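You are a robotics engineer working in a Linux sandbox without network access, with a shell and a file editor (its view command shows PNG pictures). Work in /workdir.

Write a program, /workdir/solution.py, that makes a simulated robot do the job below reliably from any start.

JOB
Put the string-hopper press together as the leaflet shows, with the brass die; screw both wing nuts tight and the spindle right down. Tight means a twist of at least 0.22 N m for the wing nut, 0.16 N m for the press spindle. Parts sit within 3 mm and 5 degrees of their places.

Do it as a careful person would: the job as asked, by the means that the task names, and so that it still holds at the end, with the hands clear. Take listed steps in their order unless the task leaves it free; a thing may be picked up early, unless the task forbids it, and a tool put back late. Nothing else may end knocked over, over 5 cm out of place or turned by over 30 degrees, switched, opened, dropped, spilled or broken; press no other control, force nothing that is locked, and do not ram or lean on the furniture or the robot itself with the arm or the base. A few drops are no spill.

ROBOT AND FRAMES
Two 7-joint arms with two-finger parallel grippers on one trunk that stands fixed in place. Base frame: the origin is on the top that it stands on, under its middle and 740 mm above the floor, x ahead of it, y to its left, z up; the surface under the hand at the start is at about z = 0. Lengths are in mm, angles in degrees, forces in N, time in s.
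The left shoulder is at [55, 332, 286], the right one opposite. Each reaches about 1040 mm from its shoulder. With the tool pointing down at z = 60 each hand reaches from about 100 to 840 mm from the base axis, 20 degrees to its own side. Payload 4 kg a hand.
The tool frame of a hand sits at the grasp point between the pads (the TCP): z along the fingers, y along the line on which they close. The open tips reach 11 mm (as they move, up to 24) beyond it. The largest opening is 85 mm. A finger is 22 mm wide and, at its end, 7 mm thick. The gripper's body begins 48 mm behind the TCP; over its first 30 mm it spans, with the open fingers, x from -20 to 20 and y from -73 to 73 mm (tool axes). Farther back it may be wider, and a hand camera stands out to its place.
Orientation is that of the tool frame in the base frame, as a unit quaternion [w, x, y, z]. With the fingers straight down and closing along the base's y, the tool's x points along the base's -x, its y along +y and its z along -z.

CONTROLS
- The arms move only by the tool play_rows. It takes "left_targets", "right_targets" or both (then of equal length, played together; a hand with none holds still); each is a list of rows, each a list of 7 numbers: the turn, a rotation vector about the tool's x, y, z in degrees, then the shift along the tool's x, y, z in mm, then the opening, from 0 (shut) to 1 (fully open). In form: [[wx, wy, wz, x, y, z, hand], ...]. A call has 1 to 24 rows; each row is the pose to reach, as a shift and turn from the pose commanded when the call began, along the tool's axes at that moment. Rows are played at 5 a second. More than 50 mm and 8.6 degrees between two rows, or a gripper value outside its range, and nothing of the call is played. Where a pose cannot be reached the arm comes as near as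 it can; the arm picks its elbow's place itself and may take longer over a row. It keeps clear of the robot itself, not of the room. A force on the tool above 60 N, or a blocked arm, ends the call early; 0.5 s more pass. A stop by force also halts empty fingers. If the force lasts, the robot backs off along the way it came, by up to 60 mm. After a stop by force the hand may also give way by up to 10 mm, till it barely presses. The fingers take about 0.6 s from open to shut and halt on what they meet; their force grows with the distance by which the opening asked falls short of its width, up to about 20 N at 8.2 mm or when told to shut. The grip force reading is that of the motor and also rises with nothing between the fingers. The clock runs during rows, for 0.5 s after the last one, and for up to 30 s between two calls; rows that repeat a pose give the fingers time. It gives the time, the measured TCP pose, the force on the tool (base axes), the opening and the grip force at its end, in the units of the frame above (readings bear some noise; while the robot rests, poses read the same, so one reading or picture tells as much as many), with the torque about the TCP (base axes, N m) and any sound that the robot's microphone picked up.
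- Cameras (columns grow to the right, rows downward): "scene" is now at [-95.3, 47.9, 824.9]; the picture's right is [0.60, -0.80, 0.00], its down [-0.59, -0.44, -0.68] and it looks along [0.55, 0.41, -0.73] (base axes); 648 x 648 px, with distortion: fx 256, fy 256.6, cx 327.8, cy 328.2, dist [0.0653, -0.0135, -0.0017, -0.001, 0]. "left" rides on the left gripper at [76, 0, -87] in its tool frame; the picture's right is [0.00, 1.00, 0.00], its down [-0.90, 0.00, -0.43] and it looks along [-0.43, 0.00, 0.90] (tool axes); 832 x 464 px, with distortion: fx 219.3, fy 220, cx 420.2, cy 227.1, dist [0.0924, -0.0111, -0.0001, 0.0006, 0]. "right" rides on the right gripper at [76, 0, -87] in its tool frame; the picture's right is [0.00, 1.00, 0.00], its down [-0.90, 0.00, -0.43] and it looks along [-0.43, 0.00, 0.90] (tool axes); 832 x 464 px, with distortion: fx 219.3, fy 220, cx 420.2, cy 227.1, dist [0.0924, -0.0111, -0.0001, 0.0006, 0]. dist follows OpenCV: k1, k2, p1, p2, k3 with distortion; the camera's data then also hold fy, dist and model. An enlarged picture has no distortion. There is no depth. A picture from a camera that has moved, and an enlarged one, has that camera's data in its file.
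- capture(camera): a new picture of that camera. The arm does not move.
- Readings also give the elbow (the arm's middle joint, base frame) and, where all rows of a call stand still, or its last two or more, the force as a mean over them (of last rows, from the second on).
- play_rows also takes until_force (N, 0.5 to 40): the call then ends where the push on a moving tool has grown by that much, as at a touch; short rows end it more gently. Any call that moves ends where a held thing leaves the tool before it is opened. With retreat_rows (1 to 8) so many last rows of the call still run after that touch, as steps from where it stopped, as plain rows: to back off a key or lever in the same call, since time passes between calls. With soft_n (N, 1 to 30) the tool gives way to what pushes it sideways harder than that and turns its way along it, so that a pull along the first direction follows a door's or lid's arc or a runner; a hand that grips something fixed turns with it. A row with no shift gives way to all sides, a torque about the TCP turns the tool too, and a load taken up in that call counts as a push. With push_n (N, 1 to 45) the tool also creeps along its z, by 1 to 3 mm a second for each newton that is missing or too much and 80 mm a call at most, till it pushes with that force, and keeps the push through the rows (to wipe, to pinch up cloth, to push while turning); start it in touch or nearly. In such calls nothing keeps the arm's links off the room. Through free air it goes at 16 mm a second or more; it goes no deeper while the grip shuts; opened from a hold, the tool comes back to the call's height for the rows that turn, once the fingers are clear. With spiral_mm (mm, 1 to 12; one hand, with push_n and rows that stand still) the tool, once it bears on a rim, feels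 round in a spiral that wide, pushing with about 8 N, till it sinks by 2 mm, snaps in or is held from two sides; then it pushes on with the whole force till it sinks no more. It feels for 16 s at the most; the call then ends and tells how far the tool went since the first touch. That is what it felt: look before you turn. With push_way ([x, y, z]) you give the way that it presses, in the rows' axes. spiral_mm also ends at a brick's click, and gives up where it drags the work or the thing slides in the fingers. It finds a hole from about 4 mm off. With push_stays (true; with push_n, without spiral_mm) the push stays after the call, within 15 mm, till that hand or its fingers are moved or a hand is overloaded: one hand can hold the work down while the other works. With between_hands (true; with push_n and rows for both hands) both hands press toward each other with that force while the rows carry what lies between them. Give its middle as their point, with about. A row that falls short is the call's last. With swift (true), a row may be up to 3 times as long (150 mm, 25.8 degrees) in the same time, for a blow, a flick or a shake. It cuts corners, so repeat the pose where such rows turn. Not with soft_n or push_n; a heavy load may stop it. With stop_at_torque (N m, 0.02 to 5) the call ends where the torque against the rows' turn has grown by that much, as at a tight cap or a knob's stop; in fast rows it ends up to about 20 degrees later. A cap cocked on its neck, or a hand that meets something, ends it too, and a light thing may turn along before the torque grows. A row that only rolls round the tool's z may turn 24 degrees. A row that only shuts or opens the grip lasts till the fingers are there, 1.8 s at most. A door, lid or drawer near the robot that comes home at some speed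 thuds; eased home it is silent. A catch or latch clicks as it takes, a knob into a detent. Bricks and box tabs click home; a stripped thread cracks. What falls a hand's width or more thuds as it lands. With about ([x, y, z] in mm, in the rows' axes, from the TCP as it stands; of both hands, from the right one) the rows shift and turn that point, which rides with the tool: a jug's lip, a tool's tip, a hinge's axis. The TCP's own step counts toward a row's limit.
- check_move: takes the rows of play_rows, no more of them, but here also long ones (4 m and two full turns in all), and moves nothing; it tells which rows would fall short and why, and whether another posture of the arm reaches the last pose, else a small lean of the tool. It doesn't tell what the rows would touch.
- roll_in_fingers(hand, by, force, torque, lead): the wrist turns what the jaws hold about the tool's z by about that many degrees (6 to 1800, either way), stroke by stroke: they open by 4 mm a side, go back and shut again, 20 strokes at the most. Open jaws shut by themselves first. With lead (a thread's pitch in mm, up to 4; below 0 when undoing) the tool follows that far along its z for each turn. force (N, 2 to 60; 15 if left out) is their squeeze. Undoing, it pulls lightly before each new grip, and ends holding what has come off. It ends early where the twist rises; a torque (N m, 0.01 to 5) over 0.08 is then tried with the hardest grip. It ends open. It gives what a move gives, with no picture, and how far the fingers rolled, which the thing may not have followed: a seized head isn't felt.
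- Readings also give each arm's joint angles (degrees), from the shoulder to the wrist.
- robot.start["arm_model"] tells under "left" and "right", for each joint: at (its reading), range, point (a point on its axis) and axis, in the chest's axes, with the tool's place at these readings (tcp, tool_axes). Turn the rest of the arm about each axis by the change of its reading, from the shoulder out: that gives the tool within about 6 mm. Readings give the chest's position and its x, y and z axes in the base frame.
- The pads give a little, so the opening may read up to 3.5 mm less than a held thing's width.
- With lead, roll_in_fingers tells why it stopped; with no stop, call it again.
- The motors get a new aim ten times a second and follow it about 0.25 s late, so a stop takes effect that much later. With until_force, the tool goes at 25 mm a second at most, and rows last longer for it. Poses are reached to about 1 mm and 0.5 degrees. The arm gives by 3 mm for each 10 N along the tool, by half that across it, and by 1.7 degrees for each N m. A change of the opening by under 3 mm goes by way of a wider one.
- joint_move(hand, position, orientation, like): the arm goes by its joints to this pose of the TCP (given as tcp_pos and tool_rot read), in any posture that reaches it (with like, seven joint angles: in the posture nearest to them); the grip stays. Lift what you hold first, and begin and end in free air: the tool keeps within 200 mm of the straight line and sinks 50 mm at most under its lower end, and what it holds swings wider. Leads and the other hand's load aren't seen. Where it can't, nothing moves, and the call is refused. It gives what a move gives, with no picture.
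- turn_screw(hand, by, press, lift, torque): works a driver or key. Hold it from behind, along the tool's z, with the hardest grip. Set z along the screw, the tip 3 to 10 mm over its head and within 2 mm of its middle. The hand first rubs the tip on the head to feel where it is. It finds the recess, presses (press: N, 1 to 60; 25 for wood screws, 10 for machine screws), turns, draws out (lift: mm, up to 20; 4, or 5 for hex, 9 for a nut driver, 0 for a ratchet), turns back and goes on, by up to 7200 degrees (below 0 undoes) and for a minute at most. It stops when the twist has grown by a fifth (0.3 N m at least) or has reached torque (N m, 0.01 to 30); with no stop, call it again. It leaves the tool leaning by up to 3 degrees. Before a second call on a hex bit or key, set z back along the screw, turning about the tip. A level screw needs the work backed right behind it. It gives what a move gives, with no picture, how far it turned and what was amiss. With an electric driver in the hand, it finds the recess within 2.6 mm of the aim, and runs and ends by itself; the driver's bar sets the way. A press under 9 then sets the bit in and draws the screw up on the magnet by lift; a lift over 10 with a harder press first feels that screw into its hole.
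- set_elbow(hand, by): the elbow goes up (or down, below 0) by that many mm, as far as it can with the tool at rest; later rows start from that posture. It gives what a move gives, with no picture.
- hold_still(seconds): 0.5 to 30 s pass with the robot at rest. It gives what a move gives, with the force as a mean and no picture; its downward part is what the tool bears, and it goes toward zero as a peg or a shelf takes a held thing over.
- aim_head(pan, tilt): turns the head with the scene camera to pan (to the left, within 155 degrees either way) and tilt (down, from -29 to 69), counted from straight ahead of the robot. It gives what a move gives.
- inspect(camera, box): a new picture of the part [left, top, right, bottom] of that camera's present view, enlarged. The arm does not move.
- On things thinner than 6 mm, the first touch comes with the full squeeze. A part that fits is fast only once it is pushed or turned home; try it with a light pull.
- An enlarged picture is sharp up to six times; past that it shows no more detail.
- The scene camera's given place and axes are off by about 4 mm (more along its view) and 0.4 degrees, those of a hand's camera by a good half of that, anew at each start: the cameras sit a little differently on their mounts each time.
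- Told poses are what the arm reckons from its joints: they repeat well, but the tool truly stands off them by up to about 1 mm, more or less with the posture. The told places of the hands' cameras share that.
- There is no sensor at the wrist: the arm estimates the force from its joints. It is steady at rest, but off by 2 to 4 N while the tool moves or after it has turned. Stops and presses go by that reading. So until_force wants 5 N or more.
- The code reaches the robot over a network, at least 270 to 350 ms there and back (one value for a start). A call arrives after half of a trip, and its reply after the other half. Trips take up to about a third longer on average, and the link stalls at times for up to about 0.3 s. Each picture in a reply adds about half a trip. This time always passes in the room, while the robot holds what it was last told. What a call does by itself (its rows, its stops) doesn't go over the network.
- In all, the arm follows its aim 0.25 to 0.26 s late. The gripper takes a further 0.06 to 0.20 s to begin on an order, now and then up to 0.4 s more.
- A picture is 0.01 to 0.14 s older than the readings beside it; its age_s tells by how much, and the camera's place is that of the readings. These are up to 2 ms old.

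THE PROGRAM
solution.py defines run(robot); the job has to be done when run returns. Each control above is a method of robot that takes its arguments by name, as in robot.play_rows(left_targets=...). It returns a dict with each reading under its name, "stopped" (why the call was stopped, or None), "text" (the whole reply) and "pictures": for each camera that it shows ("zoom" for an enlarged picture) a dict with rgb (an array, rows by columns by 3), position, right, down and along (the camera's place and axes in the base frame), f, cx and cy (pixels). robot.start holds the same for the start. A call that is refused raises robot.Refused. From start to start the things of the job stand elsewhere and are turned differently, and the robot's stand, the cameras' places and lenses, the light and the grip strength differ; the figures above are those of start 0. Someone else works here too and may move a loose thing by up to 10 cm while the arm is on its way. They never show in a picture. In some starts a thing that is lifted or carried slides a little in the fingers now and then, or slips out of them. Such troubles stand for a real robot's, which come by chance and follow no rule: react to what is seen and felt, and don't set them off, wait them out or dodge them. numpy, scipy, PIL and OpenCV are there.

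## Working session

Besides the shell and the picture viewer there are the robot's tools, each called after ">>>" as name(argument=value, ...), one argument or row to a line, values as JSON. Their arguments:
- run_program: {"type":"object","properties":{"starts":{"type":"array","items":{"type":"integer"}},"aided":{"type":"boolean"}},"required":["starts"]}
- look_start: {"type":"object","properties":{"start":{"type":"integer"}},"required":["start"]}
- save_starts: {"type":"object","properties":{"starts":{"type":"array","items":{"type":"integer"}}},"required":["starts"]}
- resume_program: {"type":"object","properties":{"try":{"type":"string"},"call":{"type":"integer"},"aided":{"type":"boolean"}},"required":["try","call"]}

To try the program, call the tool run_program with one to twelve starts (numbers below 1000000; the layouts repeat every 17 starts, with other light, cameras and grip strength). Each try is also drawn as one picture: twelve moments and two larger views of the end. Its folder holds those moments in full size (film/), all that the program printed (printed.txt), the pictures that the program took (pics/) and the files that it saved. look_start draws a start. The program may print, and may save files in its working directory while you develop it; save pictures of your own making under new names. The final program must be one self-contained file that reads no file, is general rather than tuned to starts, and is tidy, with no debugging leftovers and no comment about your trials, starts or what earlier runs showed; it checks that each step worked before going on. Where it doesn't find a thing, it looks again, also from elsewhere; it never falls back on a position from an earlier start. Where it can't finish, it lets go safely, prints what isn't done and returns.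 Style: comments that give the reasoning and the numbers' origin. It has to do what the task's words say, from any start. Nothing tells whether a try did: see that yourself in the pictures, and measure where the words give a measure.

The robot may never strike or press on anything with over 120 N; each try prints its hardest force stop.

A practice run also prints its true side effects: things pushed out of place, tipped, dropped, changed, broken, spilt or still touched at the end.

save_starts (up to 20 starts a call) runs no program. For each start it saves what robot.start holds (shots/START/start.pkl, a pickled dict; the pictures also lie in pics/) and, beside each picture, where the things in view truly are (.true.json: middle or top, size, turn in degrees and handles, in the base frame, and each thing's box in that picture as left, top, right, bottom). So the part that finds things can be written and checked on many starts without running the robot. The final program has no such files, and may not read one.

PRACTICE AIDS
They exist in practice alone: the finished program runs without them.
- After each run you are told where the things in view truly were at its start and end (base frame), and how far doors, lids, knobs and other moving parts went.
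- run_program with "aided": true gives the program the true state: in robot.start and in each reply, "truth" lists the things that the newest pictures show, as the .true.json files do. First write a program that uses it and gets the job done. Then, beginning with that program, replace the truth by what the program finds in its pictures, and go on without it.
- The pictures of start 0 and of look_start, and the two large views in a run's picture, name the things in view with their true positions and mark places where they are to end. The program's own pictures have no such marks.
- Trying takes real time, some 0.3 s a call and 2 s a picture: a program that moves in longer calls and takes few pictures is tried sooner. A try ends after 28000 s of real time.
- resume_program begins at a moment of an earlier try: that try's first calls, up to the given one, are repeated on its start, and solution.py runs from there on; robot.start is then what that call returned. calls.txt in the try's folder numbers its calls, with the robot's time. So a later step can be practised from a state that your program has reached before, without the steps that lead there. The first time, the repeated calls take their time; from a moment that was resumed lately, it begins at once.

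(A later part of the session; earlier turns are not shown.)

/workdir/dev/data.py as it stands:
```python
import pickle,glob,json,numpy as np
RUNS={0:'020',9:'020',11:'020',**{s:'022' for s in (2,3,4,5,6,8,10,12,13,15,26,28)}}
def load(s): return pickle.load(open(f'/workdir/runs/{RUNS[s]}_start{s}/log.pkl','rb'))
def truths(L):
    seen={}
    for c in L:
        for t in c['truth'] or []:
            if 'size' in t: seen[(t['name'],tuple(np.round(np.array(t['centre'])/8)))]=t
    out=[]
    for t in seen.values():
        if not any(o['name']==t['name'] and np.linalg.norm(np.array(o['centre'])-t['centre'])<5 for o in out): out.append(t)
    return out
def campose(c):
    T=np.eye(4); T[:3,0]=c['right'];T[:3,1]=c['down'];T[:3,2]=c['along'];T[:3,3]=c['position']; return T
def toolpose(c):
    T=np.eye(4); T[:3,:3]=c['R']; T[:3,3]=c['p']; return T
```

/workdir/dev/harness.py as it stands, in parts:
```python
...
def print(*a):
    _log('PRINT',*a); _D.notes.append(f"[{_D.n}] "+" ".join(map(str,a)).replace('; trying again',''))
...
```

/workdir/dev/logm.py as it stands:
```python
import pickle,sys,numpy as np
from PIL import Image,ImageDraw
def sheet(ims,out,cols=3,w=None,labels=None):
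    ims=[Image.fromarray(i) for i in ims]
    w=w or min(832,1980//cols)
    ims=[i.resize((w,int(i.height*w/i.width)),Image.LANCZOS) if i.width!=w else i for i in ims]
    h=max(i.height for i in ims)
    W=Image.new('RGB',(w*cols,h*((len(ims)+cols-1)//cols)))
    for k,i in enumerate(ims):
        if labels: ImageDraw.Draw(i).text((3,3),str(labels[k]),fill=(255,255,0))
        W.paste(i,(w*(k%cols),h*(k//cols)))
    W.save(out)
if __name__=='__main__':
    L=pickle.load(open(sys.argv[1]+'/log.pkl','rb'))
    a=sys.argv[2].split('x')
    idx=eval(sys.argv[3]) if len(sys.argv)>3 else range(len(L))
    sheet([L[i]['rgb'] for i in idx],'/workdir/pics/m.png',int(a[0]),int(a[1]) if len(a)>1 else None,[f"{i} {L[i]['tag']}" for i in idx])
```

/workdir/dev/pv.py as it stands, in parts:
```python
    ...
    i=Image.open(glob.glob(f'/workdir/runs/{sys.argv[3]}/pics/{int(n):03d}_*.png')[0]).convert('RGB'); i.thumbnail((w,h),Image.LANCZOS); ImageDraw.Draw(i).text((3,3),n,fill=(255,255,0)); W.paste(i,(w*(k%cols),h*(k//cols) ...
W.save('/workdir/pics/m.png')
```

```bash
cd /workdir; ls runs/051_start333 runs/051_start333/film; ls runs/051_start333/pics | wc -l; wc -l runs/051_start333/calls.txt; cat mk.sh; cat dev/p0.py; ls dev
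```

```text
runs/051_start333:
calls.txt
film
film.png
pics
printed.txt
solution.py

runs/051_start333/film:
00_0s.png
01_49s.png
02_87s.png
03_137s.png
04_219s.png
05_343s.png
06_474s.png
07_690s.png
08_877s.png
09_1106s.png
10_1310s.png
11_1564s.png
270
684 runs/051_start333/calls.txt
#!/bin/bash
# usage: mk.sh [until] [try call]
cd /workdir; cat src/*.py dev/harness.py > solution.py
echo "UNTIL=${1:-0}; DROP=${DROP:-0}" >> solution.py
if [ -n "$2" ]; then echo "RESUME=('$2',$3)" >> solution.py; else echo "RESUME=None" >> solution.py; fi
python3 -c "import solution" && python3 -m pyflakes solution.py 2>/dev/null | head
import os; os.environ['OPENBLAS_NUM_THREADS']='1'
import sys,time,glob; sys.path.insert(0,'/workdir/dev')
from data import *
from logm import sheet
for f in sorted(glob.glob('/workdir/src/*.py')): exec(compile(open(f).read(),f,'exec'))
np.set_printoptions(precision=1,suppress=True,linewidth=200)
SH={'press stand':STAND,'brass die':DIE,'press barrel':BARREL,'wooden piston':PISTON,'press bridge':BRIDGE,'wing nut':NUT,'press spindle':SPINDLE}
def tpose(t):
    sh=SH[t['name']]
    if sh is SPINDLE: return shift(*t['centre'])@turn(z=t['yaw'])@turn(x=t['tilt'])@shift(z=-45)
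    return shift(*t['centre'][:2])@turn(z=t['yaw'])
def overlay(v,sh,pose,im=None,col=(0,255,255),others=()):
    im=v.rgb.copy() if im is None else im
    e,_=visible_edges(sh,pose,v,others)
    for p in v.pixels(apply(pose,e[:,:3])): cv2.circle(im,(int(p[0]*8),int(p[1]*8)),8,col,-1,cv2.LINE_AA,3)
    return im
class Fake:
    start=pickle.load(open('/workdir/shots/0/start.pkl','rb')); n=0
    def check_move(self,**k): self.n+=1; return {'text':''}
def cloud(s):
    f=f'/tmp/cloud{s}.pkl'
    if not os.path.exists(f):
        L=load(s); MT=pickle.load(open('/workdir/dev/mounts.pkl','rb')); M0=inverse(toolpose(L[1]))@campose(L[1]); P=[]
        for k in range(4):
            vs=[View(c,campose(c)@inverse(M0)@MT[s],apply(toolpose(c),corners_of(hand_boxes(c['width'])[:9]))) for c in L if c['stop']==k and c['tag'].startswith('wide')]
            P.append(edge_points(vs[0],vs[1:]))
        pickle.dump((np.vstack(P),truths(L),L[0]['side']),open(f,'wb'))
    return pickle.load(open(f,'rb'))
def world(s):
    P,TT,side=cloud(s); rb=Fake(); TH=things_in_order(); arms={k:Arm(rb,k) for k in ('left','right')}; arm=arms[side]
    room=Room(TH,[a.shoulder for a in arms.values()]); TT=list(TT)
    for t in TH:
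        k=next(i for i,x in enumerate(TT) if SH.get(x['name']) is t.shape); room.place(t,tpose(TT.pop(k)))
    room.cloud=P; room.sift_cloud(); arm.pose=arm.over(place_of(TH[0].pose),360)
    other=[a for a in arms.values() if a is not arm][0]; other.parked=True
    return rb,TH,arm,room,Planner([arm,other],room)
def lean(p): return round(angle_between(p[:3,2],-Z))
def plot(room,TH,k=1.3,n=950):
    st=place_of(TH[0].pose); im=np.full((n,n,3),255,np.uint8); px=lambda p:(int(n/2+k*(p[0]-st[0])),int(n/2-k*(p[1]-st[1])))
    for t in TH:
        if t.pose is not None:
            for p in apply(t.pose,t.shape.points): cv2.circle(im,px(p),0,(0,0,0),-1)
    for p in room.columns: cv2.circle(im,px(p),1,(0,0,0),-1)
    for p in room.clutter[np.argsort(room.clutter[:,2])]:
        cv2.circle(im,px(p),2,cv2.applyColorMap(np.uint8([[255*(min(p[2],270)/270)**.5]]),cv2.COLORMAP_JET)[0,0,::-1].tolist(),-1)
    return im
def records(run):
    f=open(glob.glob(f'/workdir/runs/{run}/log.pkl')[0],'rb')
    while True:
        try: yield pickle.load(f)
        except Exception: return
def jpg(b): return np.ascontiguousarray(cv2.imdecode(b,1)[...,::-1])
def mkview(x):
    _,n,pic,pose,tool,w,truth,st=x
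    v=View({**pic,'rgb':jpg(pic['jpg'])},pose,apply(tool,corners_of(hand_boxes(w)[:10]))); v.tool,v.truth,v.state,v.n,v.width=tool,truth,st,n,w; return v
def getview(run,n): return next(mkview(x) for x in records(run) if x[0]=='view' and x[1]==n)
def restored(run,n):
    "room and things at the last checkpoint up to call n, with the things as at the last view up to n"
    R=[x for x in records(run) if x[1]<=n and x[0] in('state','view')]
    d=[x for x in R if x[0]=='state'][-1][2]; last=R[-1][-1]
    rb=Fake(); TH=things_in_order()
    for t,x in zip(TH,last['things']): vars(t).update(x)
    def mk(cls,x,**k): o=cls.__new__(cls); vars(o).update(x,**k); return o
    arms=[mk(Arm,x,robot=rb) for x in d['arms']]; room=mk(Room,d['room'],things=TH)
    for a in arms: a.aim=a.pose; a.flattest=85 if a is arms[0] and room.is_low_round(a.shoulder) else 60
    room.columns=Room(TH,room.shoulders).columns
    return rb,TH,arms,room,Planner(arms,room)
def why(pl,part):
    room=pl.room; st=pl.stations(part,pl.obstacles(part)); obs=np.vstack([room.obstacles(part),room.columns])
    print('spots',[[place_of(s)[:2] for s in room.free_spots(part,a.shoulder)] for a in pl.arms])
    for arm in pl.arms:
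        for gi,g in enumerate(part.grasps):
            rc=pl.rough_costs(part,arm,g,st[0],len(st[0]))
            if np.isfinite(rc).any():
                cr=[crampedness(p@g.pose,g.width,obs) if np.isfinite(c) else np.nan for p,c in zip(st[0],rc)]
                mid=np.vstack(st[1:-1]); rm=pl.rough_costs(part,arm,g,mid,len(mid)); up=mid[:,2,2]>.99
                print(arm.side,gi,g.width,g.cost,'lean',lean(g.pose),rc[:4],cr[:4],'set up',rm[up].min().round(1),'set other',rm[~up].min().round(1))
b1.py
b2.py
b3.py
b4.py
ba.py
ba1.pkl
ba2.pkl
c1.py
c2.py
c3.py
clean_041.py
clean_046.py
clean_051.py
collect.py
data.py
ed.py
h1.py
harness.py
logm.py
m1.py
m2.py
m3.py
m4.py
m5.py
m6.py
m7.py
meas.py
mont.py
mounts.pkl
mv.py
ov.py
p0.py
p1.py
p2.py
p3.py
pv.py
q1.py
q2.py
q3.py
r1.py
r2.py
s1.py
s2.py
s3.py
s4.py
src_033
src_036
src_039
src_045
src_046
src_051
t0.py
v1.py
v2.py
v3.py
v4.py
v5.py
v6.py
v7.py
v8.py
v9.py
x1.py
x10.py
x11.py
x12.py
x13.py
x2.py
x3.py
x4.py
x5.py
x6.py
x7.py
x8.py
x9.py
x_nut.py
xlib.py
y1.py
z1.py
z2.py
```

View /workdir/runs/051_start333/film.png

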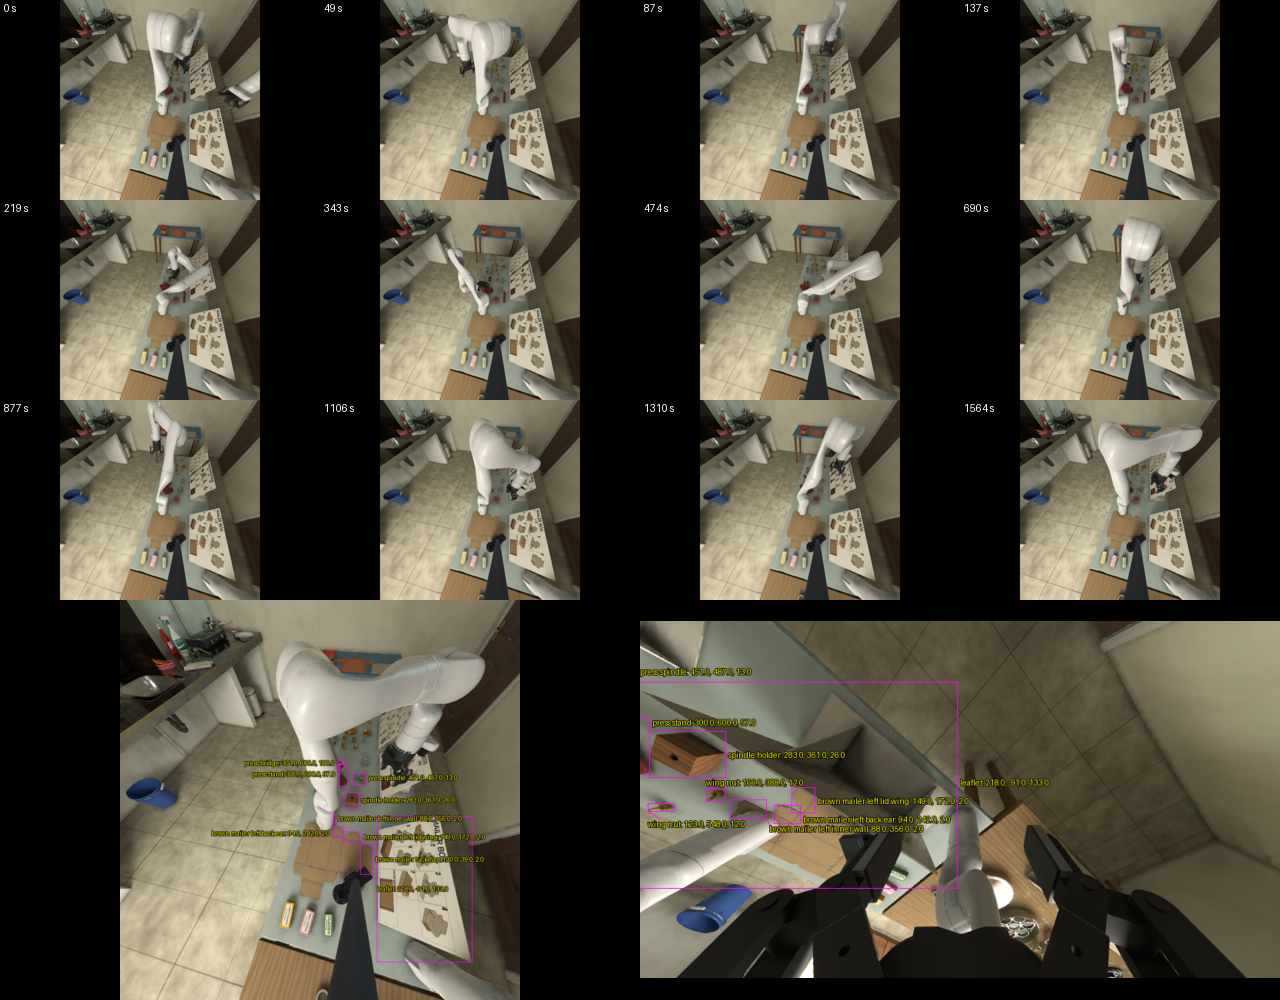

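```bash
cd /workdir; cut -c1-150 runs/051_start333/calls.txt | head -20; echo ...; cut -c1-120 runs/051_start333/calls.txt | awk '{print}' | sed -n '400,470p'; cat dev/harness.py
```

```text
1 5.0 s play_rows
2 8.2 s play_rows
3 9.5 s hold_still
4 13.8 s play_rows
5 15.1 s hold_still
6 15.4 s inspect
7 17.2 s play_rows
8 18.5 s hold_still
9 18.9 s capture
10 20.5 s play_rows
11 21.8 s hold_still
12 22.1 s capture
13 23.5 s play_rows
14 24.8 s hold_still
15 25.1 s capture
16 26.9 s inspect
17 29.4 s inspect
18 30.5 s inspect
19 32.0 s inspect
20 33.0 s inspect
...
400 575.3 s set_elbow
401 577.5 s play_rows
402 579.5 s set_elbow
403 580.5 s play_rows
404 581.8 s hold_still
405 582.2 s inspect
406 597.7 s check_move
407 599.9 s play_rows
408 602.1 s set_elbow
409 604.5 s play_rows
410 606.1 s set_elbow
411 607.1 s play_rows
412 608.6 s hold_still
413 608.9 s inspect
414 609.7 s capture
415 610.4 s inspect
416 611.5 s inspect
417 613.5 s set_elbow
418 613.8 s check_move
419 616.1 s play_rows
420 618.4 s set_elbow
421 620.6 s play_rows
422 622.5 s set_elbow
423 623.5 s play_rows
424 624.9 s hold_still
425 625.2 s inspect
426 640.1 s check_move
427 641.8 s play_rows
428 642.8 s play_rows
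429 644.1 s hold_still
430 644.4 s inspect
431 659.9 s check_move
432 661.9 s play_rows
433 663.6 s set_elbow
434 665.4 s play_rows
435 667.2 s set_elbow
436 668.3 s play_rows
437 669.6 s hold_still
438 669.9 s inspect
439 689.7 s check_move
440 691.7 s play_rows
441 693.5 s play_rows
442 695.6 s set_elbow
443 696.7 s play_rows
444 698.0 s hold_still
445 698.4 s inspect
446 716.3 s check_move
447 719.5 s play_rows
448 721.7 s set_elbow
449 723.9 s play_rows
450 726.2 s set_elbow
451 728.1 s play_rows
452 730.2 s set_elbow
453 731.3 s play_rows
454 732.6 s hold_still
455 732.9 s inspect
456 733.7 s capture
457 734.4 s inspect
458 736.2 s inspect
459 738.0 s inspect
460 739.3 s inspect
461 740.3 s inspect
462 741.6 s check_move
463 744.1 s play_rows
464 746.3 s set_elbow
465 748.8 s play_rows
466 751.3 s set_elbow
467 752.3 s play_rows
468 753.6 s hold_still
469 754.0 s inspect
470 773.0 s check_move


# ======== development harness (not part of the final program) ========
import os, pickle, time, traceback, builtins, resource
np.set_printoptions(precision=1, suppress=True, linewidth=220)
class _D: n=0; t=0; depth=0; pic=0; truth={}; log=None; job=None; notes=[]; last=None; view=None; fits=[]; frames=[]
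def _log(*a):
    builtins.print(f"{_D.n:4d} {_D.t:6.1f} " + "  "*_D.depth + " ".join(map(str,a)), file=_D.log, flush=True)
def print(*a):
    _log('PRINT',*a); _D.notes.append(f"[{_D.n}] "+" ".join(map(str,a)).replace('; trying again',''))
def _ps(p):
    return 'None' if p is None else f"{place_of(p)} h{heading(p[:,0]):.1f} l{angle_between(p[:3,2],Z):.1f}"
class _Robot:
    def __init__(s,r): s.r=r; s.start=r.start; s.Refused=r.Refused
    def __reduce__(s): return (str,('robot',))
    def __getattr__(s,name):
        f=getattr(s.r,name)
        def call(**k):
            _D.n+=1
            r=f(**k); _D.t=r.get('time',_D.t)
            if r.get('truth') is not None: _D.truth=r['truth']
            for c in (r.get('pictures') or {}).values(): _D.last=c
            if name=='check_move' and 'fall short' in r['text']: _log('refused',r['text'][:260].replace('\n',' '))
            if name in('play_rows','hold_still','set_elbow') and _D.job:
                h=_D.job.arm.side; g=lambda x:np.array(r[h+'_'+x])
                extra=[l[:110] for l in r['text'].split('\n') if l and not l.startswith(('left_','right_','time','chest','head')) and 'joints allow' not in l]
                _log('.',name[:4],g('tcp_pos'),'F',g('ft_force'),'T',np.array2string(g('torque'),precision=2),'w',g('width'),'q',g('joint angles').round().astype(int),*extra)
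            return r
        return call
_TN={'stand':'press stand','brass die':'brass die','barrel':'press barrel','piston':'wooden piston','bridge':'press bridge','wing nut':'wing nut','spindle':'press spindle'}
def _vs(shape,pose):
    ts=[t for t in _D.truth if t['name']==_TN.get(shape.name)]
    if not ts: return ''
    m=apply(pose,shape.middle); t=min(ts,key=lambda t:length(m-t['centre']))
    return f"| true {np.array(t['centre'])} y{t['yaw']} t{t['tilt']} err {m-t['centre']}"
def _save(tag,pairs):
    v=_D.view; im=v.rgb.copy()
    for sh,pose in pairs:
        e,_=visible_edges(sh,pose,v,[])
        for p in v.pixels(apply(pose,e[:,:3])): cv2.circle(im,(int(p[0]*8),int(p[1]*8)),8,(0,255,255),-1,cv2.LINE_AA,3)
    _keep(('overlay',_D.n,tag,cv2.imencode('.jpg',im[...,::-1],[1,85])[1]))
def _keep(x):
    with open('log.pkl','ab') as f: pickle.dump(x,f)
_view_of=HandCamera.view_of
def _vo(s,picture):
    _D.view=v=_view_of(s,picture); _D.fits=[]
    _keep(('view',_D.n,{**{k:x for k,x in picture.items() if k!='rgb'},'jpg':cv2.imencode('.jpg',picture['rgb'][...,::-1],[1,97,cv2.IMWRITE_JPEG_SAMPLING_FACTOR,cv2.IMWRITE_JPEG_SAMPLING_FACTOR_444])[1]},v.pose,v.pose@inverse(s.mount),s.arm.width,_D.truth,_state(_D.job,False)))
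    return v
HandCamera.view_of=_vo
_fitted=fitted
def fitted(shape,*a,**k):
    f=_fitted(shape,*a,**k); _D.fits.append((shape,f))
    if shape is OPEN_PADS: _log('pads',place_of(f.pose),turn_of(f.pose),round(f.match,2))
    return f
def _wrap(cls,name,before=None,after=None):
    if not hasattr(cls,name): return
    f=getattr(cls,name)
    def g(s,*a,**k):
        if before: _log(name,before(s,*a,**k))
        _D.depth+=1; r=None
        try:
            r=f(s,*a,**k); return r
        finally:
            _D.depth-=1
            if after:
                try: _log(name,'->',after(s,r,*a,**k))
                except Exception as e: _log(name,'-> ?',repr(e))
    setattr(cls,name,g)
def _best(shape,tag):
    fs=sorted([f for s,f in _D.fits if s.name==shape.name],key=lambda f:-f.proof)
    _save(tag,[(shape,f.pose) for f in fs[:1]])
    return (f"{_ps(fs[0].pose)} m{fs[0].match:.2f} s{fs[0].seen:.2f} p{fs[0].proof:.0f} n{len(fs)} "+_vs(shape,fs[0].pose)) if fs else 'no fits'
_nm=lambda s,t=None,*a,**k:getattr(t,'name',getattr(t,'side',''))
for _n in ('search','insert','put','screw_down','start_thread','recover','let_go','change_to','finish'): _wrap(Job,_n,_nm)
_wrap(Job,'pick',lambda s,t,g,p:f"{t.name} w{g.width} {_ps(p)}")
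_wrap(Job,'recognise',None,lambda s,r,t,*a,**k:f"{t.name} {r} "+(_ps(t.pose)+' best ' if r else '')+_best(t.shape,f'{t.name} {r}'))
_wrap(Job,'measure_stand',None,lambda s,r,*a,**k:_best(STAND,'stand'))
_wrap(Job,'measure_grasp',lambda s,*a,**k:setattr(_D,'g',s.grasp.pose),lambda s,r,*a,**k:f"moved {place_of(_D.g@inverse(s.grasp.pose))} {turn_of(_D.g@inverse(s.grasp.pose))} "+_best(s.held.shape,'held'))
_wrap(Job,'stroke',None,lambda s,r,*a,**k:f'{a[2]:.0f} {a[3:]} {r[0]:.0f} {r[1]} total {a[0].turned:.0f}')
_wrap(Job,'twist_on_opening',None,lambda s,r,*a,**k:r)
_wrap(Planner,'next_move',None,lambda s,r,*a,**k:f"{r.arm.side} w{r.grasp.width} c{r.grasp.cost} {_ps(r.start)} => {_ps(r.goal)} {r.to_press}")
def _state(j,full=True):
    if j is None: return None
    d=dict(things=[{k:v for k,v in vars(t).items() if k in('pose','found','mounted','seat','turned')} for t in j.things],held=j.things.index(j.held) if j.held else None,grasp=tuple(j.grasp) if j.grasp else None)
    if full: d.update(picked_at=j.picked_at,room={k:v for k,v in vars(j.room).items() if k!='things'},arm=j.arms.index(j.arm),
        arms=[{k:v for k,v in vars(a).items() if k!='robot'} for a in j.arms],cams=[{k:v for k,v in vars(j.cameras[a]).items() if k not in('robot','arm')} for a in j.arms])
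    return d
def _restore(j,robot,things,d):
    j.robot,j.things,j.stand=robot,things,things[0]
    for t,x in zip(things,d['things']): vars(t).update(x)
    def mk(cls,x,**k): o=cls.__new__(cls); vars(o).update(x,**k); return o
    j.arms=[mk(Arm,x,robot=robot) for x in d['arms']]; j.arm=j.arms[d['arm']]
    j.cameras={a:mk(HandCamera,x,robot=robot,arm=a) for a,x in zip(j.arms,d['cams'])}
    j.room=mk(Room,d['room'],things=things); j.planner=Planner(j.arms,j.room)
    j.picked_at=d.get('picked_at'); j.held=None if d['held'] is None else things[d['held']]; j.grasp=Grasp(*d['grasp']) if d['grasp'] else None
def _check(s,t,*a,**k):
    _keep(('state',_D.n,_state(s))); return f'{t.name} checkpoint {_D.n}'
for _n in ('mount','put','screw_down'): _wrap(Job,_n,_check)
_travel=Arm.travel; _D.tested=set()
def _tr(s,poses,mm):
    j=_D.job
    if DROP and j and j.held and id(j.held) not in _D.tested:
        _D.tested.add(id(j.held))
        if _D.rng.uniform()<DROP:
            steps=stepped(s.aim,poses,mm,8); k=int(_D.rng.integers(2,len(steps)-1)) if len(steps)>4 else 1
            s.move(steps[:max(k-3,1)],mm=mm); some=steps[max(k-3,1):k+2]; rows=as_rows(s.aim,some,0)
            for r in rows[-3:]: r[6]=min(1,(j.grasp.width+16)/85)
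            s.note(s.robot.play_rows(**{s.side+'_targets':rows})); s.aim=s.pose; s.settle(); s.grip(0)
            raise Trouble('TESTDROP')
    return _travel(s,poses,mm)
Arm.travel=_tr
_init=Job.__init__; _run=run
def run(robot):
    _D.log=open('log.txt','w'); t0=time.process_time(); _D.rng=np.random.default_rng(int(robot.start['pictures']['scene']['f']*1000) if 'scene' in (robot.start.get('pictures') or {}) else 1)
    def init(s,r,things):
        if RESUME:
            with open(f'/workdir/runs/{RESUME[0]}/log.pkl','rb') as f:
                while True:
                    x=pickle.load(f)
                    if x[0]=='state' and x[1]==RESUME[1]: break
            _restore(s,r,things,x[2]); _D.n=RESUME[1]; s.survey=lambda:(s.recover() if s.held and not s.still_holding() else None)
            for a in s.arms: a.note(r.start); a.aim=a.pose
            m=s.mount; s.mount=lambda p:None if p.mounted else m(p)
        else: _init(s,r,things)
        _D.job=s
        if UNTIL:
            m2=s.mount; s.mount=lambda p:None if things.index(p)>UNTIL else m2(p)
    Job.__init__=init
    try: _run(_Robot(robot))
    except Exception: _log(traceback.format_exc()); _D.notes.append(traceback.format_exc()[-500:])
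    builtins.print(' | '.join(_D.notes)[-900:],f'cpu {time.process_time()-t0:.0f} mem {resource.getrusage(0).ru_maxrss//1024}')
```

```bash
cd /workdir; ls runs/051_start333/pics | grep png | tr '\n' ' '; cat runs/051_start333/pics/$(ls runs/051_start333/pics | grep json | sed -n 5p); sed -n '370,400p' runs/051_start333/calls.txt | tr '\n' ';'
```

```text
000_left.png 000_right.png 000_scene.png 008_zoom.png 011_left.png 015_left.png 019_left.png 020_zoom.png 021_zoom.png 022_zoom.png 024_zoom.png 025_zoom.png 026_zoom.png 027_zoom.png 029_zoom.png 030_zoom.png 031_zoom.png 032_zoom.png 039_left.png 043_left.png 046_left.png 047_zoom.png 049_zoom.png 050_zoom.png 051_zoom.png 057_left.png 061_left.png 064_left.png 065_zoom.png 072_left.png 076_left.png 079_left.png 089_zoom.png 093_zoom.png 105_zoom.png 106_left.png 107_zoom.png 117_zoom.png 120_zoom.png 133_zoom.png 142_zoom.png 146_zoom.png 236_zoom.png 237_left.png 238_zoom.png 239_zoom.png 240_zoom.png 241_zoom.png 242_zoom.png 249_zoom.png 259_zoom.png 262_zoom.png 304_zoom.png 305_zoom.png 314_zoom.png 324_zoom.png 327_zoom.png 339_zoom.png 340_zoom.png 346_zoom.png 356_zoom.png 359_zoom.png 371_zoom.png 372_zoom.png 379_zoom.png 389_zoom.png 392_zoom.png 406_zoom.png 407_zoom.png 413_zoom.png 419_zoom.png 420_left.png 421_zoom.png 422_zoom.png 423_zoom.png 424_zoom.png 425_zoom.png 439_zoom.png 440_left.png 441_zoom.png 442_zoom.png 452_zoom.png 461_zoom.png 462_left.png 463_zoom.png 464_zoom.png 473_zoom.png 479_zoom.png 487_zoom.png 495_zoom.png 506_zoom.png 507_left.png 508_zoom.png 509_zoom.png 510_zoom.png 511_zoom.png 512_zoom.png 520_zoom.png 526_zoom.png 534_zoom.png 543_zoom.png 554_zoom.png 561_zoom.png 570_zoom.png 578_zoom.png 581_zoom.png 596_zoom.png 597_left.png 598_zoom.png 599_zoom.png 609_zoom.png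 614_zoom.png 622_zoom.png 629_zoom.png 640_zoom.png 641_left.png 642_zoom.png 643_zoom.png 644_zoom.png 645_zoom.png 646_zoom.png 654_zoom.png 660_zoom.png 667_zoom.png 675_zoom.png 686_zoom.png 693_zoom.png 702_zoom.png 710_zoom.png 712_zoom.png 727_zoom.png 728_left.png 729_zoom.png 738_zoom.png 743_zoom.png {"position": [365.0, 879.9, 447.5], "right": [0.9111, -0.412, -0.0008], "down": [-0.3727, -0.825, 0.4249], "along": [-0.1757, -0.3868, -0.9053], "f": 219.3, "cx": 420.2, "cy": 227.1, "fy": 220.0, "dist": [0.0924, -0.0111, -0.0001, 0.0006, 0], "model": "radial", "age_s": 0.049}370 514.7 s check_move;371 515.1 s check_move;372 515.7 s check_move;373 531.1 s hold_still;374 531.4 s inspect;375 532.0 s capture;376 532.6 s inspect;377 533.8 s inspect;378 536.5 s inspect;379 538.9 s inspect;380 540.6 s inspect;381 544.4 s set_elbow;382 544.8 s check_move;383 547.4 s play_rows;384 549.2 s set_elbow;385 551.7 s play_rows;386 553.6 s set_elbow;387 556.2 s play_rows;388 558.6 s set_elbow;389 561.0 s play_rows;390 562.3 s set_elbow;391 563.7 s play_rows;392 565.0 s hold_still;393 565.4 s inspect;394 566.2 s capture;395 566.9 s inspect;396 568.1 s inspect;397 570.2 s set_elbow;398 570.6 s check_move;399 572.9 s play_rows;400 575.3 s set_elbow;
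```

```bash
cd /workdir; python3 - <<'E'
import cv2,json,numpy as np
ns=[389,392,406,407,413,419,421,422,423,424,425,439,441,442,452,461,463,464,473,479,487,495,506,520]
ims=[]
for n in ns:
    f=f'runs/051_start333/pics/{n:03d}_zoom'
    im=cv2.imread(f+'.png'); j=json.load(open(f+'.json'))
    h,w=im.shape[:2]
    ray=np.array(j['along'])+np.array(j['right'])*(w/2-j['cx'])/j['f']+np.array(j['down'])*(h/2-j['cy'])/j['f']
    p=np.array(j['position']); q=p+ray*(12-p[2])/ray[2]
    im=cv2.resize(im,(240,240)); cv2.putText(im,f'{n} {q[0]:.0f},{q[1]:.0f}',(3,16),0,0.55,(0,255,255),2); ims.append(im)
cv2.imwrite('pics/m.png',np.vstack([np.hstack(ims[i:i+6]) for i in range(0,24,6)]))
E
```

```text
(no output)
```

View /workdir/pics/m.png

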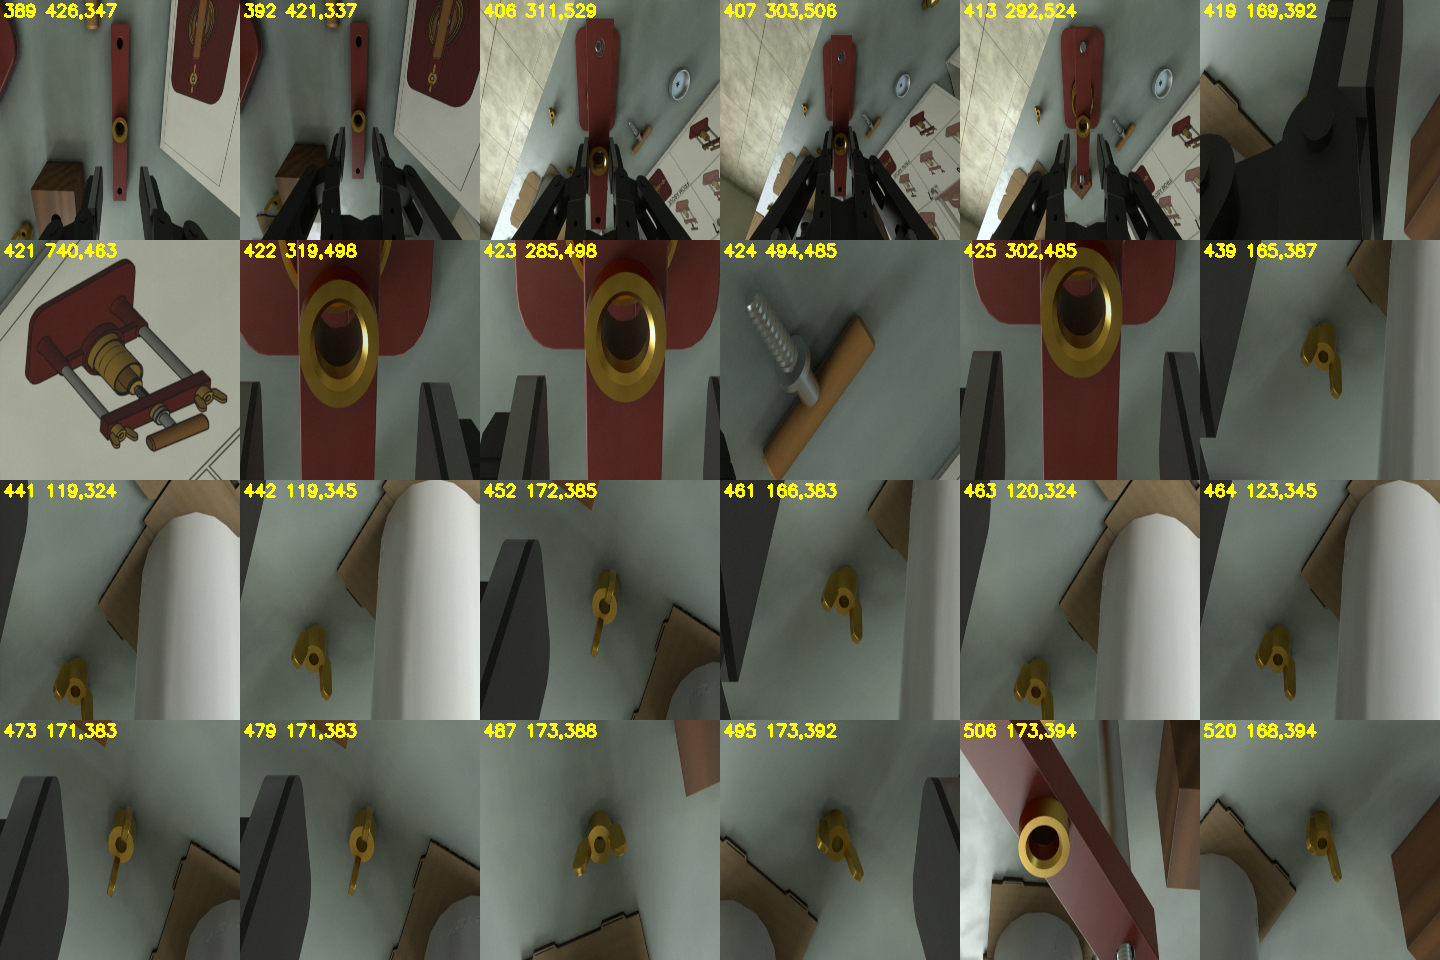

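```bash
cd /workdir; ls shots | tr '\n' ' '; ls -d runs/*_start{10,44,61,214,316} 2>/dev/null; python3 - <<'E'
import json,glob
for f in glob.glob('shots/10/pics/*.true.json'):
    d=json.load(open(f))
    ts=d if isinstance(d,list) else d.get('things',d)
    print(f,[(t['name'],t.get('centre')) for t in ts if 'nut' in t['name'] or 'spindle' in t['name']])
E
./mk.sh 5
```

```text
0 10 11 12 13 15 17 18 19 2 200 201 202 204 205 207 208 209 21 211 212 213 214 215 216 217 26 28 3 38 4 45 5 6 8 9 runs/022_start10
runs/028_start10
runs/031_start44
runs/032_start61
runs/033_start61
runs/036_start214
runs/037_start10
runs/046_start316
shots/10/pics/000_scene.true.json [('wing nut', [123.0, 548.0, 12.0]), ('wing nut', [166.0, 388.0, 12.0]), ('press spindle', [451.0, 487.0, 13.0])]
shots/10/pics/000_right.true.json [('wing nut', [123.0, 548.0, 12.0]), ('wing nut', [166.0, 388.0, 12.0]), ('press spindle', [451.0, 487.0, 13.0])]
shots/10/pics/000_left.true.json [('wing nut', [123.0, 548.0, 12.0]), ('wing nut', [166.0, 388.0, 12.0]), ('press spindle', [451.0, 487.0, 13.0])]
```

>>> run_program(
  starts=[333],
  aided=true,
)

```text
start 333: the program ran to its end; ended at 940 s after 518 calls; force stops 0; side effects: none; picture: runs/052_start333/film.png
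truly, at the start (base frame, mm): press stand middle [300.0, 600.0, 97.0], turned -94.0 degrees; brass die middle [372.0, 779.0, 8.0], turned 35.0 degrees; press barrel middle [438.0, 704.0, 28.0], turned 12.0 degrees; wooden piston middle [542.0, 652.0, 36.0], turned 9.0 degrees; press bridge middle [416.0, 343.0, 11.0], turned 46.0 degrees; wing nut middle [123.0, 548.0, 12.0], turned -90.0 degrees; wing nut middle [166.0, 388.0, 12.0], turned 136.0 degrees; press spindle middle [451.0, 487.0, 13.0], turned 46.0 degrees; leaflet middle [218.0, -91.0, 133.0], turned -135.0 degrees; spindle holder middle [283.0, 361.0, 26.0], turned -135.0 degrees; brown mailer tuck flap middle [130.0, 39.0, 2.0], turned to -0.0 degrees (shut 90.0, open 0.0); leaflet middle [666.0, 361.0, 133.0], turned -133.0 degrees; brown mailer left lid wing middle [149.0, 172.0, 2.0], turned to 0.0 degrees (shut 90.0, open 0.0)
truly, at the end (base frame, mm): press stand middle [300.0, 600.0, 97.0], turned -94.0 degrees; brass die middle [300.0, 601.0, 74.0], turned -13.0 degrees; press barrel middle [300.0, 600.0, 97.0], turned -36.0 degrees; wooden piston middle [300.0, 600.0, 105.0], turned -9.0 degrees; press bridge middle [300.0, 601.0, 180.0], turned 86.0 degrees; wing nut middle [123.0, 548.0, 12.0], turned -90.0 degrees; wing nut middle [304.0, 672.0, 197.0], turned 112.0 degrees; press spindle middle [451.0, 487.0, 13.0], turned 46.0 degrees; leaflet middle [218.0, -91.0, 133.0], turned -135.0 degrees; oil cup middle [496.0, 874.0, 14.0], turned -160.0 degrees
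truly, parts that move: brown mailer tuck flap turns from 90 (shut) to 0 (open) degrees: -0 at the start, -0 to -0 on the way, -0 at the end; brown mailer left lid wing turns from 90 (shut) to 0 (open) degrees: 0 at the start, 0 to 0 on the way, 0 at the end; brown mailer left inner wall turns from 90 (shut) to 0 (open) degrees: 0 at the start, 0 to 0 on the way, 0 at the end; brown mailer left front ear turns from 90 (shut) to 0 (open) degrees: -0 at the start, -0 to -0 on the way, -0 at the end; brown mailer left outer wall turns from 90 (shut) to 0 (open) degrees: -0 at the start, -0 to -0 on the way, -0 at the end; brown mailer left wall top turns from 90 (shut) to 0 (open) degrees: 0 at the start, 0 to 0 on the way, 0 at the end; brown mailer left back ear turns from 90 (shut) to 0 (open) degrees: 0 at the start, 0 to 0 on the way, 0 at the end; brown mailer lid turns from 90 (shut) to 0 (open) degrees: -0 at the start, -0 to -0 on the way, -0 at the end
[83] brass die: stopped in row 3 (left hand): the held thing left the tool; the commanded pose is now the measured one | [163] brass die: it is not where it was | [518] Not done: wing nut, spindle cpu 168 mem 180
```

```bash
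cd /workdir; cp dev/clean_051.py solution.py; grep -n -E "mount|next_move|PRINT|pick|change_to" runs/052_start333/log.txt | cut -c1-200 | tail -30; for r in 037_start10 036_start214; do echo $r; grep -E "mount|next_move" runs/$r/log.txt | cut -c1-200 | sed -n '/wing nut/,$p' | head -8; done
```

```text
275: 287  449.3   pick barrel w51 [439.  705.3  49.7] h75.0 l179.7
288: 299  472.5       next_move -> left w51 c0.0 [437.9 704.4  50.1] h74.8 l179.4 => [298.9 600.5 118.7] h26.2 l179.7 True
304: 311  491.7     change_to left
307: 313  493.1 mount piston checkpoint 313
308: 315  493.1   next_move -> left w24 c0.0 [543.5 652.7  82.6] h45.0 l179.8 => [300.2 600.4 151.4] h26.4 l180.0 True
309: 315  493.1   pick piston w24 [543.5 652.7  82.6] h45.0 l179.8
321: 326  512.2       next_move -> left w24 c0.0 [541.4 653.1  82.2] h45.0 l179.5 => [300.  600.9 151.2] h26.4 l179.6 True
338: 339  535.9     change_to left
341: 341  537.2 mount bridge checkpoint 341
342: 343  537.2   next_move -> left w26 c0.0 [418.7 344.2  26.6] h46.2 l179.9 => [300.4 600.2 195.2] h86.5 l180.0 True
343: 343  537.2   pick bridge w26 [418.7 344.2  26.6] h46.2 l179.9
355: 354  556.6       next_move -> left w26 c0.0 [417.4 344.   26.7] h46.7 l179.4 => [299.7 600.5 195.6] h86.8 l179.7 True
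372: 367  578.9     change_to left
375: 369  580.2 mount wing nut checkpoint 369
376: 371  580.2   next_move -> right w19 c1.0 [170.  385.5  28.3] h112.1 l150.0 => [400.2 335.7  28.7] h81.0 l150.0 False
377: 371  580.2   change_to right
394: 382  619.4   next_move -> left w19 c0.0 [158.7 399.   23.1] h-43.9 l120.0 => [454.3 651.7  23.6] h-60.0 l120.0 False
395: 382  619.4   change_to left
403: 394  639.0   next_move -> left w41.5 c4 [176.7 402.9  30. ] h-122.9 l150.0 => [450.7 652.1  30.5] h-49.0 l150.0 False
404: 394  639.0   pick wing nut w41.5 [176.7 402.9  30. ] h-122.9 l150.0
418: 409  667.2       next_move -> left w41.5 c4 [175.5 402.9  30.6] h-122.4 l149.7 => [471.3 628.1  30.9] h131.0 l150.2 False
432: 421  698.9     change_to left
435: 425  700.4   next_move -> left w19 c0.0 [461.3 640.3  26.4] h29.5 l179.9 => [305.3 672.2 217.6] h146.5 l180.0 True
436: 425  700.4   pick wing nut w19 [461.3 640.3  26.4] h29.5 l179.9
449: 437  721.6       next_move -> left w19 c0.0 [460.9 641.7  26.6] h29.8 l179.1 => [304.3 671.6 217.8] h146.6 l179.7 True
471: 453  751.6     change_to left
476: 455  752.9       change_to left
540: 509  926.1         . play [304.7 672.6 210.6] F [-2.1 -1.3  0.4] T [ 0.22 -0.26 -0.2 ] w 18.0 q [-80  25 -35  98  16  62 -45] stopped in row 9 (left hand): the torque grew by the amount asked; th
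545: 513  932.6         . play [304.7 672.8 211.1] F [-0.6 -0.6  0.7] T [ 0.16 -0.18 -0.11] w 18.3 q [-79  25 -35  98  16  62 -42] stopped in row 3 (left hand): the torque grew by the amount asked; th
552: 518  939.4 PRINT Not done: wing nut, spindle
037_start10
036_start214
 188  307.7 mount wing nut checkpoint 188
 192  307.7   next_move -> left w39.62246139473717 c4 [169.2 398.7  30.5] h68.1 l150.0 => [471.8 594.8  30.7] h-8.0 l150.0 False
 214  345.5   next_move -> left w19 c0.0 [165.5 395.8  26.4] h87.0 l135.1 => [457.9 605.4  27. ] h105.0 l135.0 False
 226  367.4       next_move -> left w19 c0.0 [166.7 395.2  27.2] h87.3 l134.8 => [458.7 605.6  27.9] h104.8 l134.9 False
 238  389.2   next_move -> left w19 c0.0 [460.3 597.   26.1] h105.1 l179.9 => [304.9 668.3 217. ] h146.3 l180.0 True
 249  411.9       next_move -> left w19 c0.0 [460.7 598.1  26.2] h105.2 l179.7 => [305.  668.8 217.4] h146.0 l179.8 True
 324  621.1         . play [304.  671.7 210. ] F [-0.6  2.1 -1.2] T [-0.38 -0.13 -0.11] w 18.5 q [-62  21 -10 100   4  59 -38] stopped in row 8 (left hand): the torque grew by the amount asked; the co
 328  628.0         . play [304.  671.6 210.3] F [ 0.5  0.6 -0.2] T [-0.18  0.13  0.16] w 18.5 q [-62  21 -10 100   4  60 -33] stopped in row 3 (left hand): the torque grew by the amount asked; the co
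```

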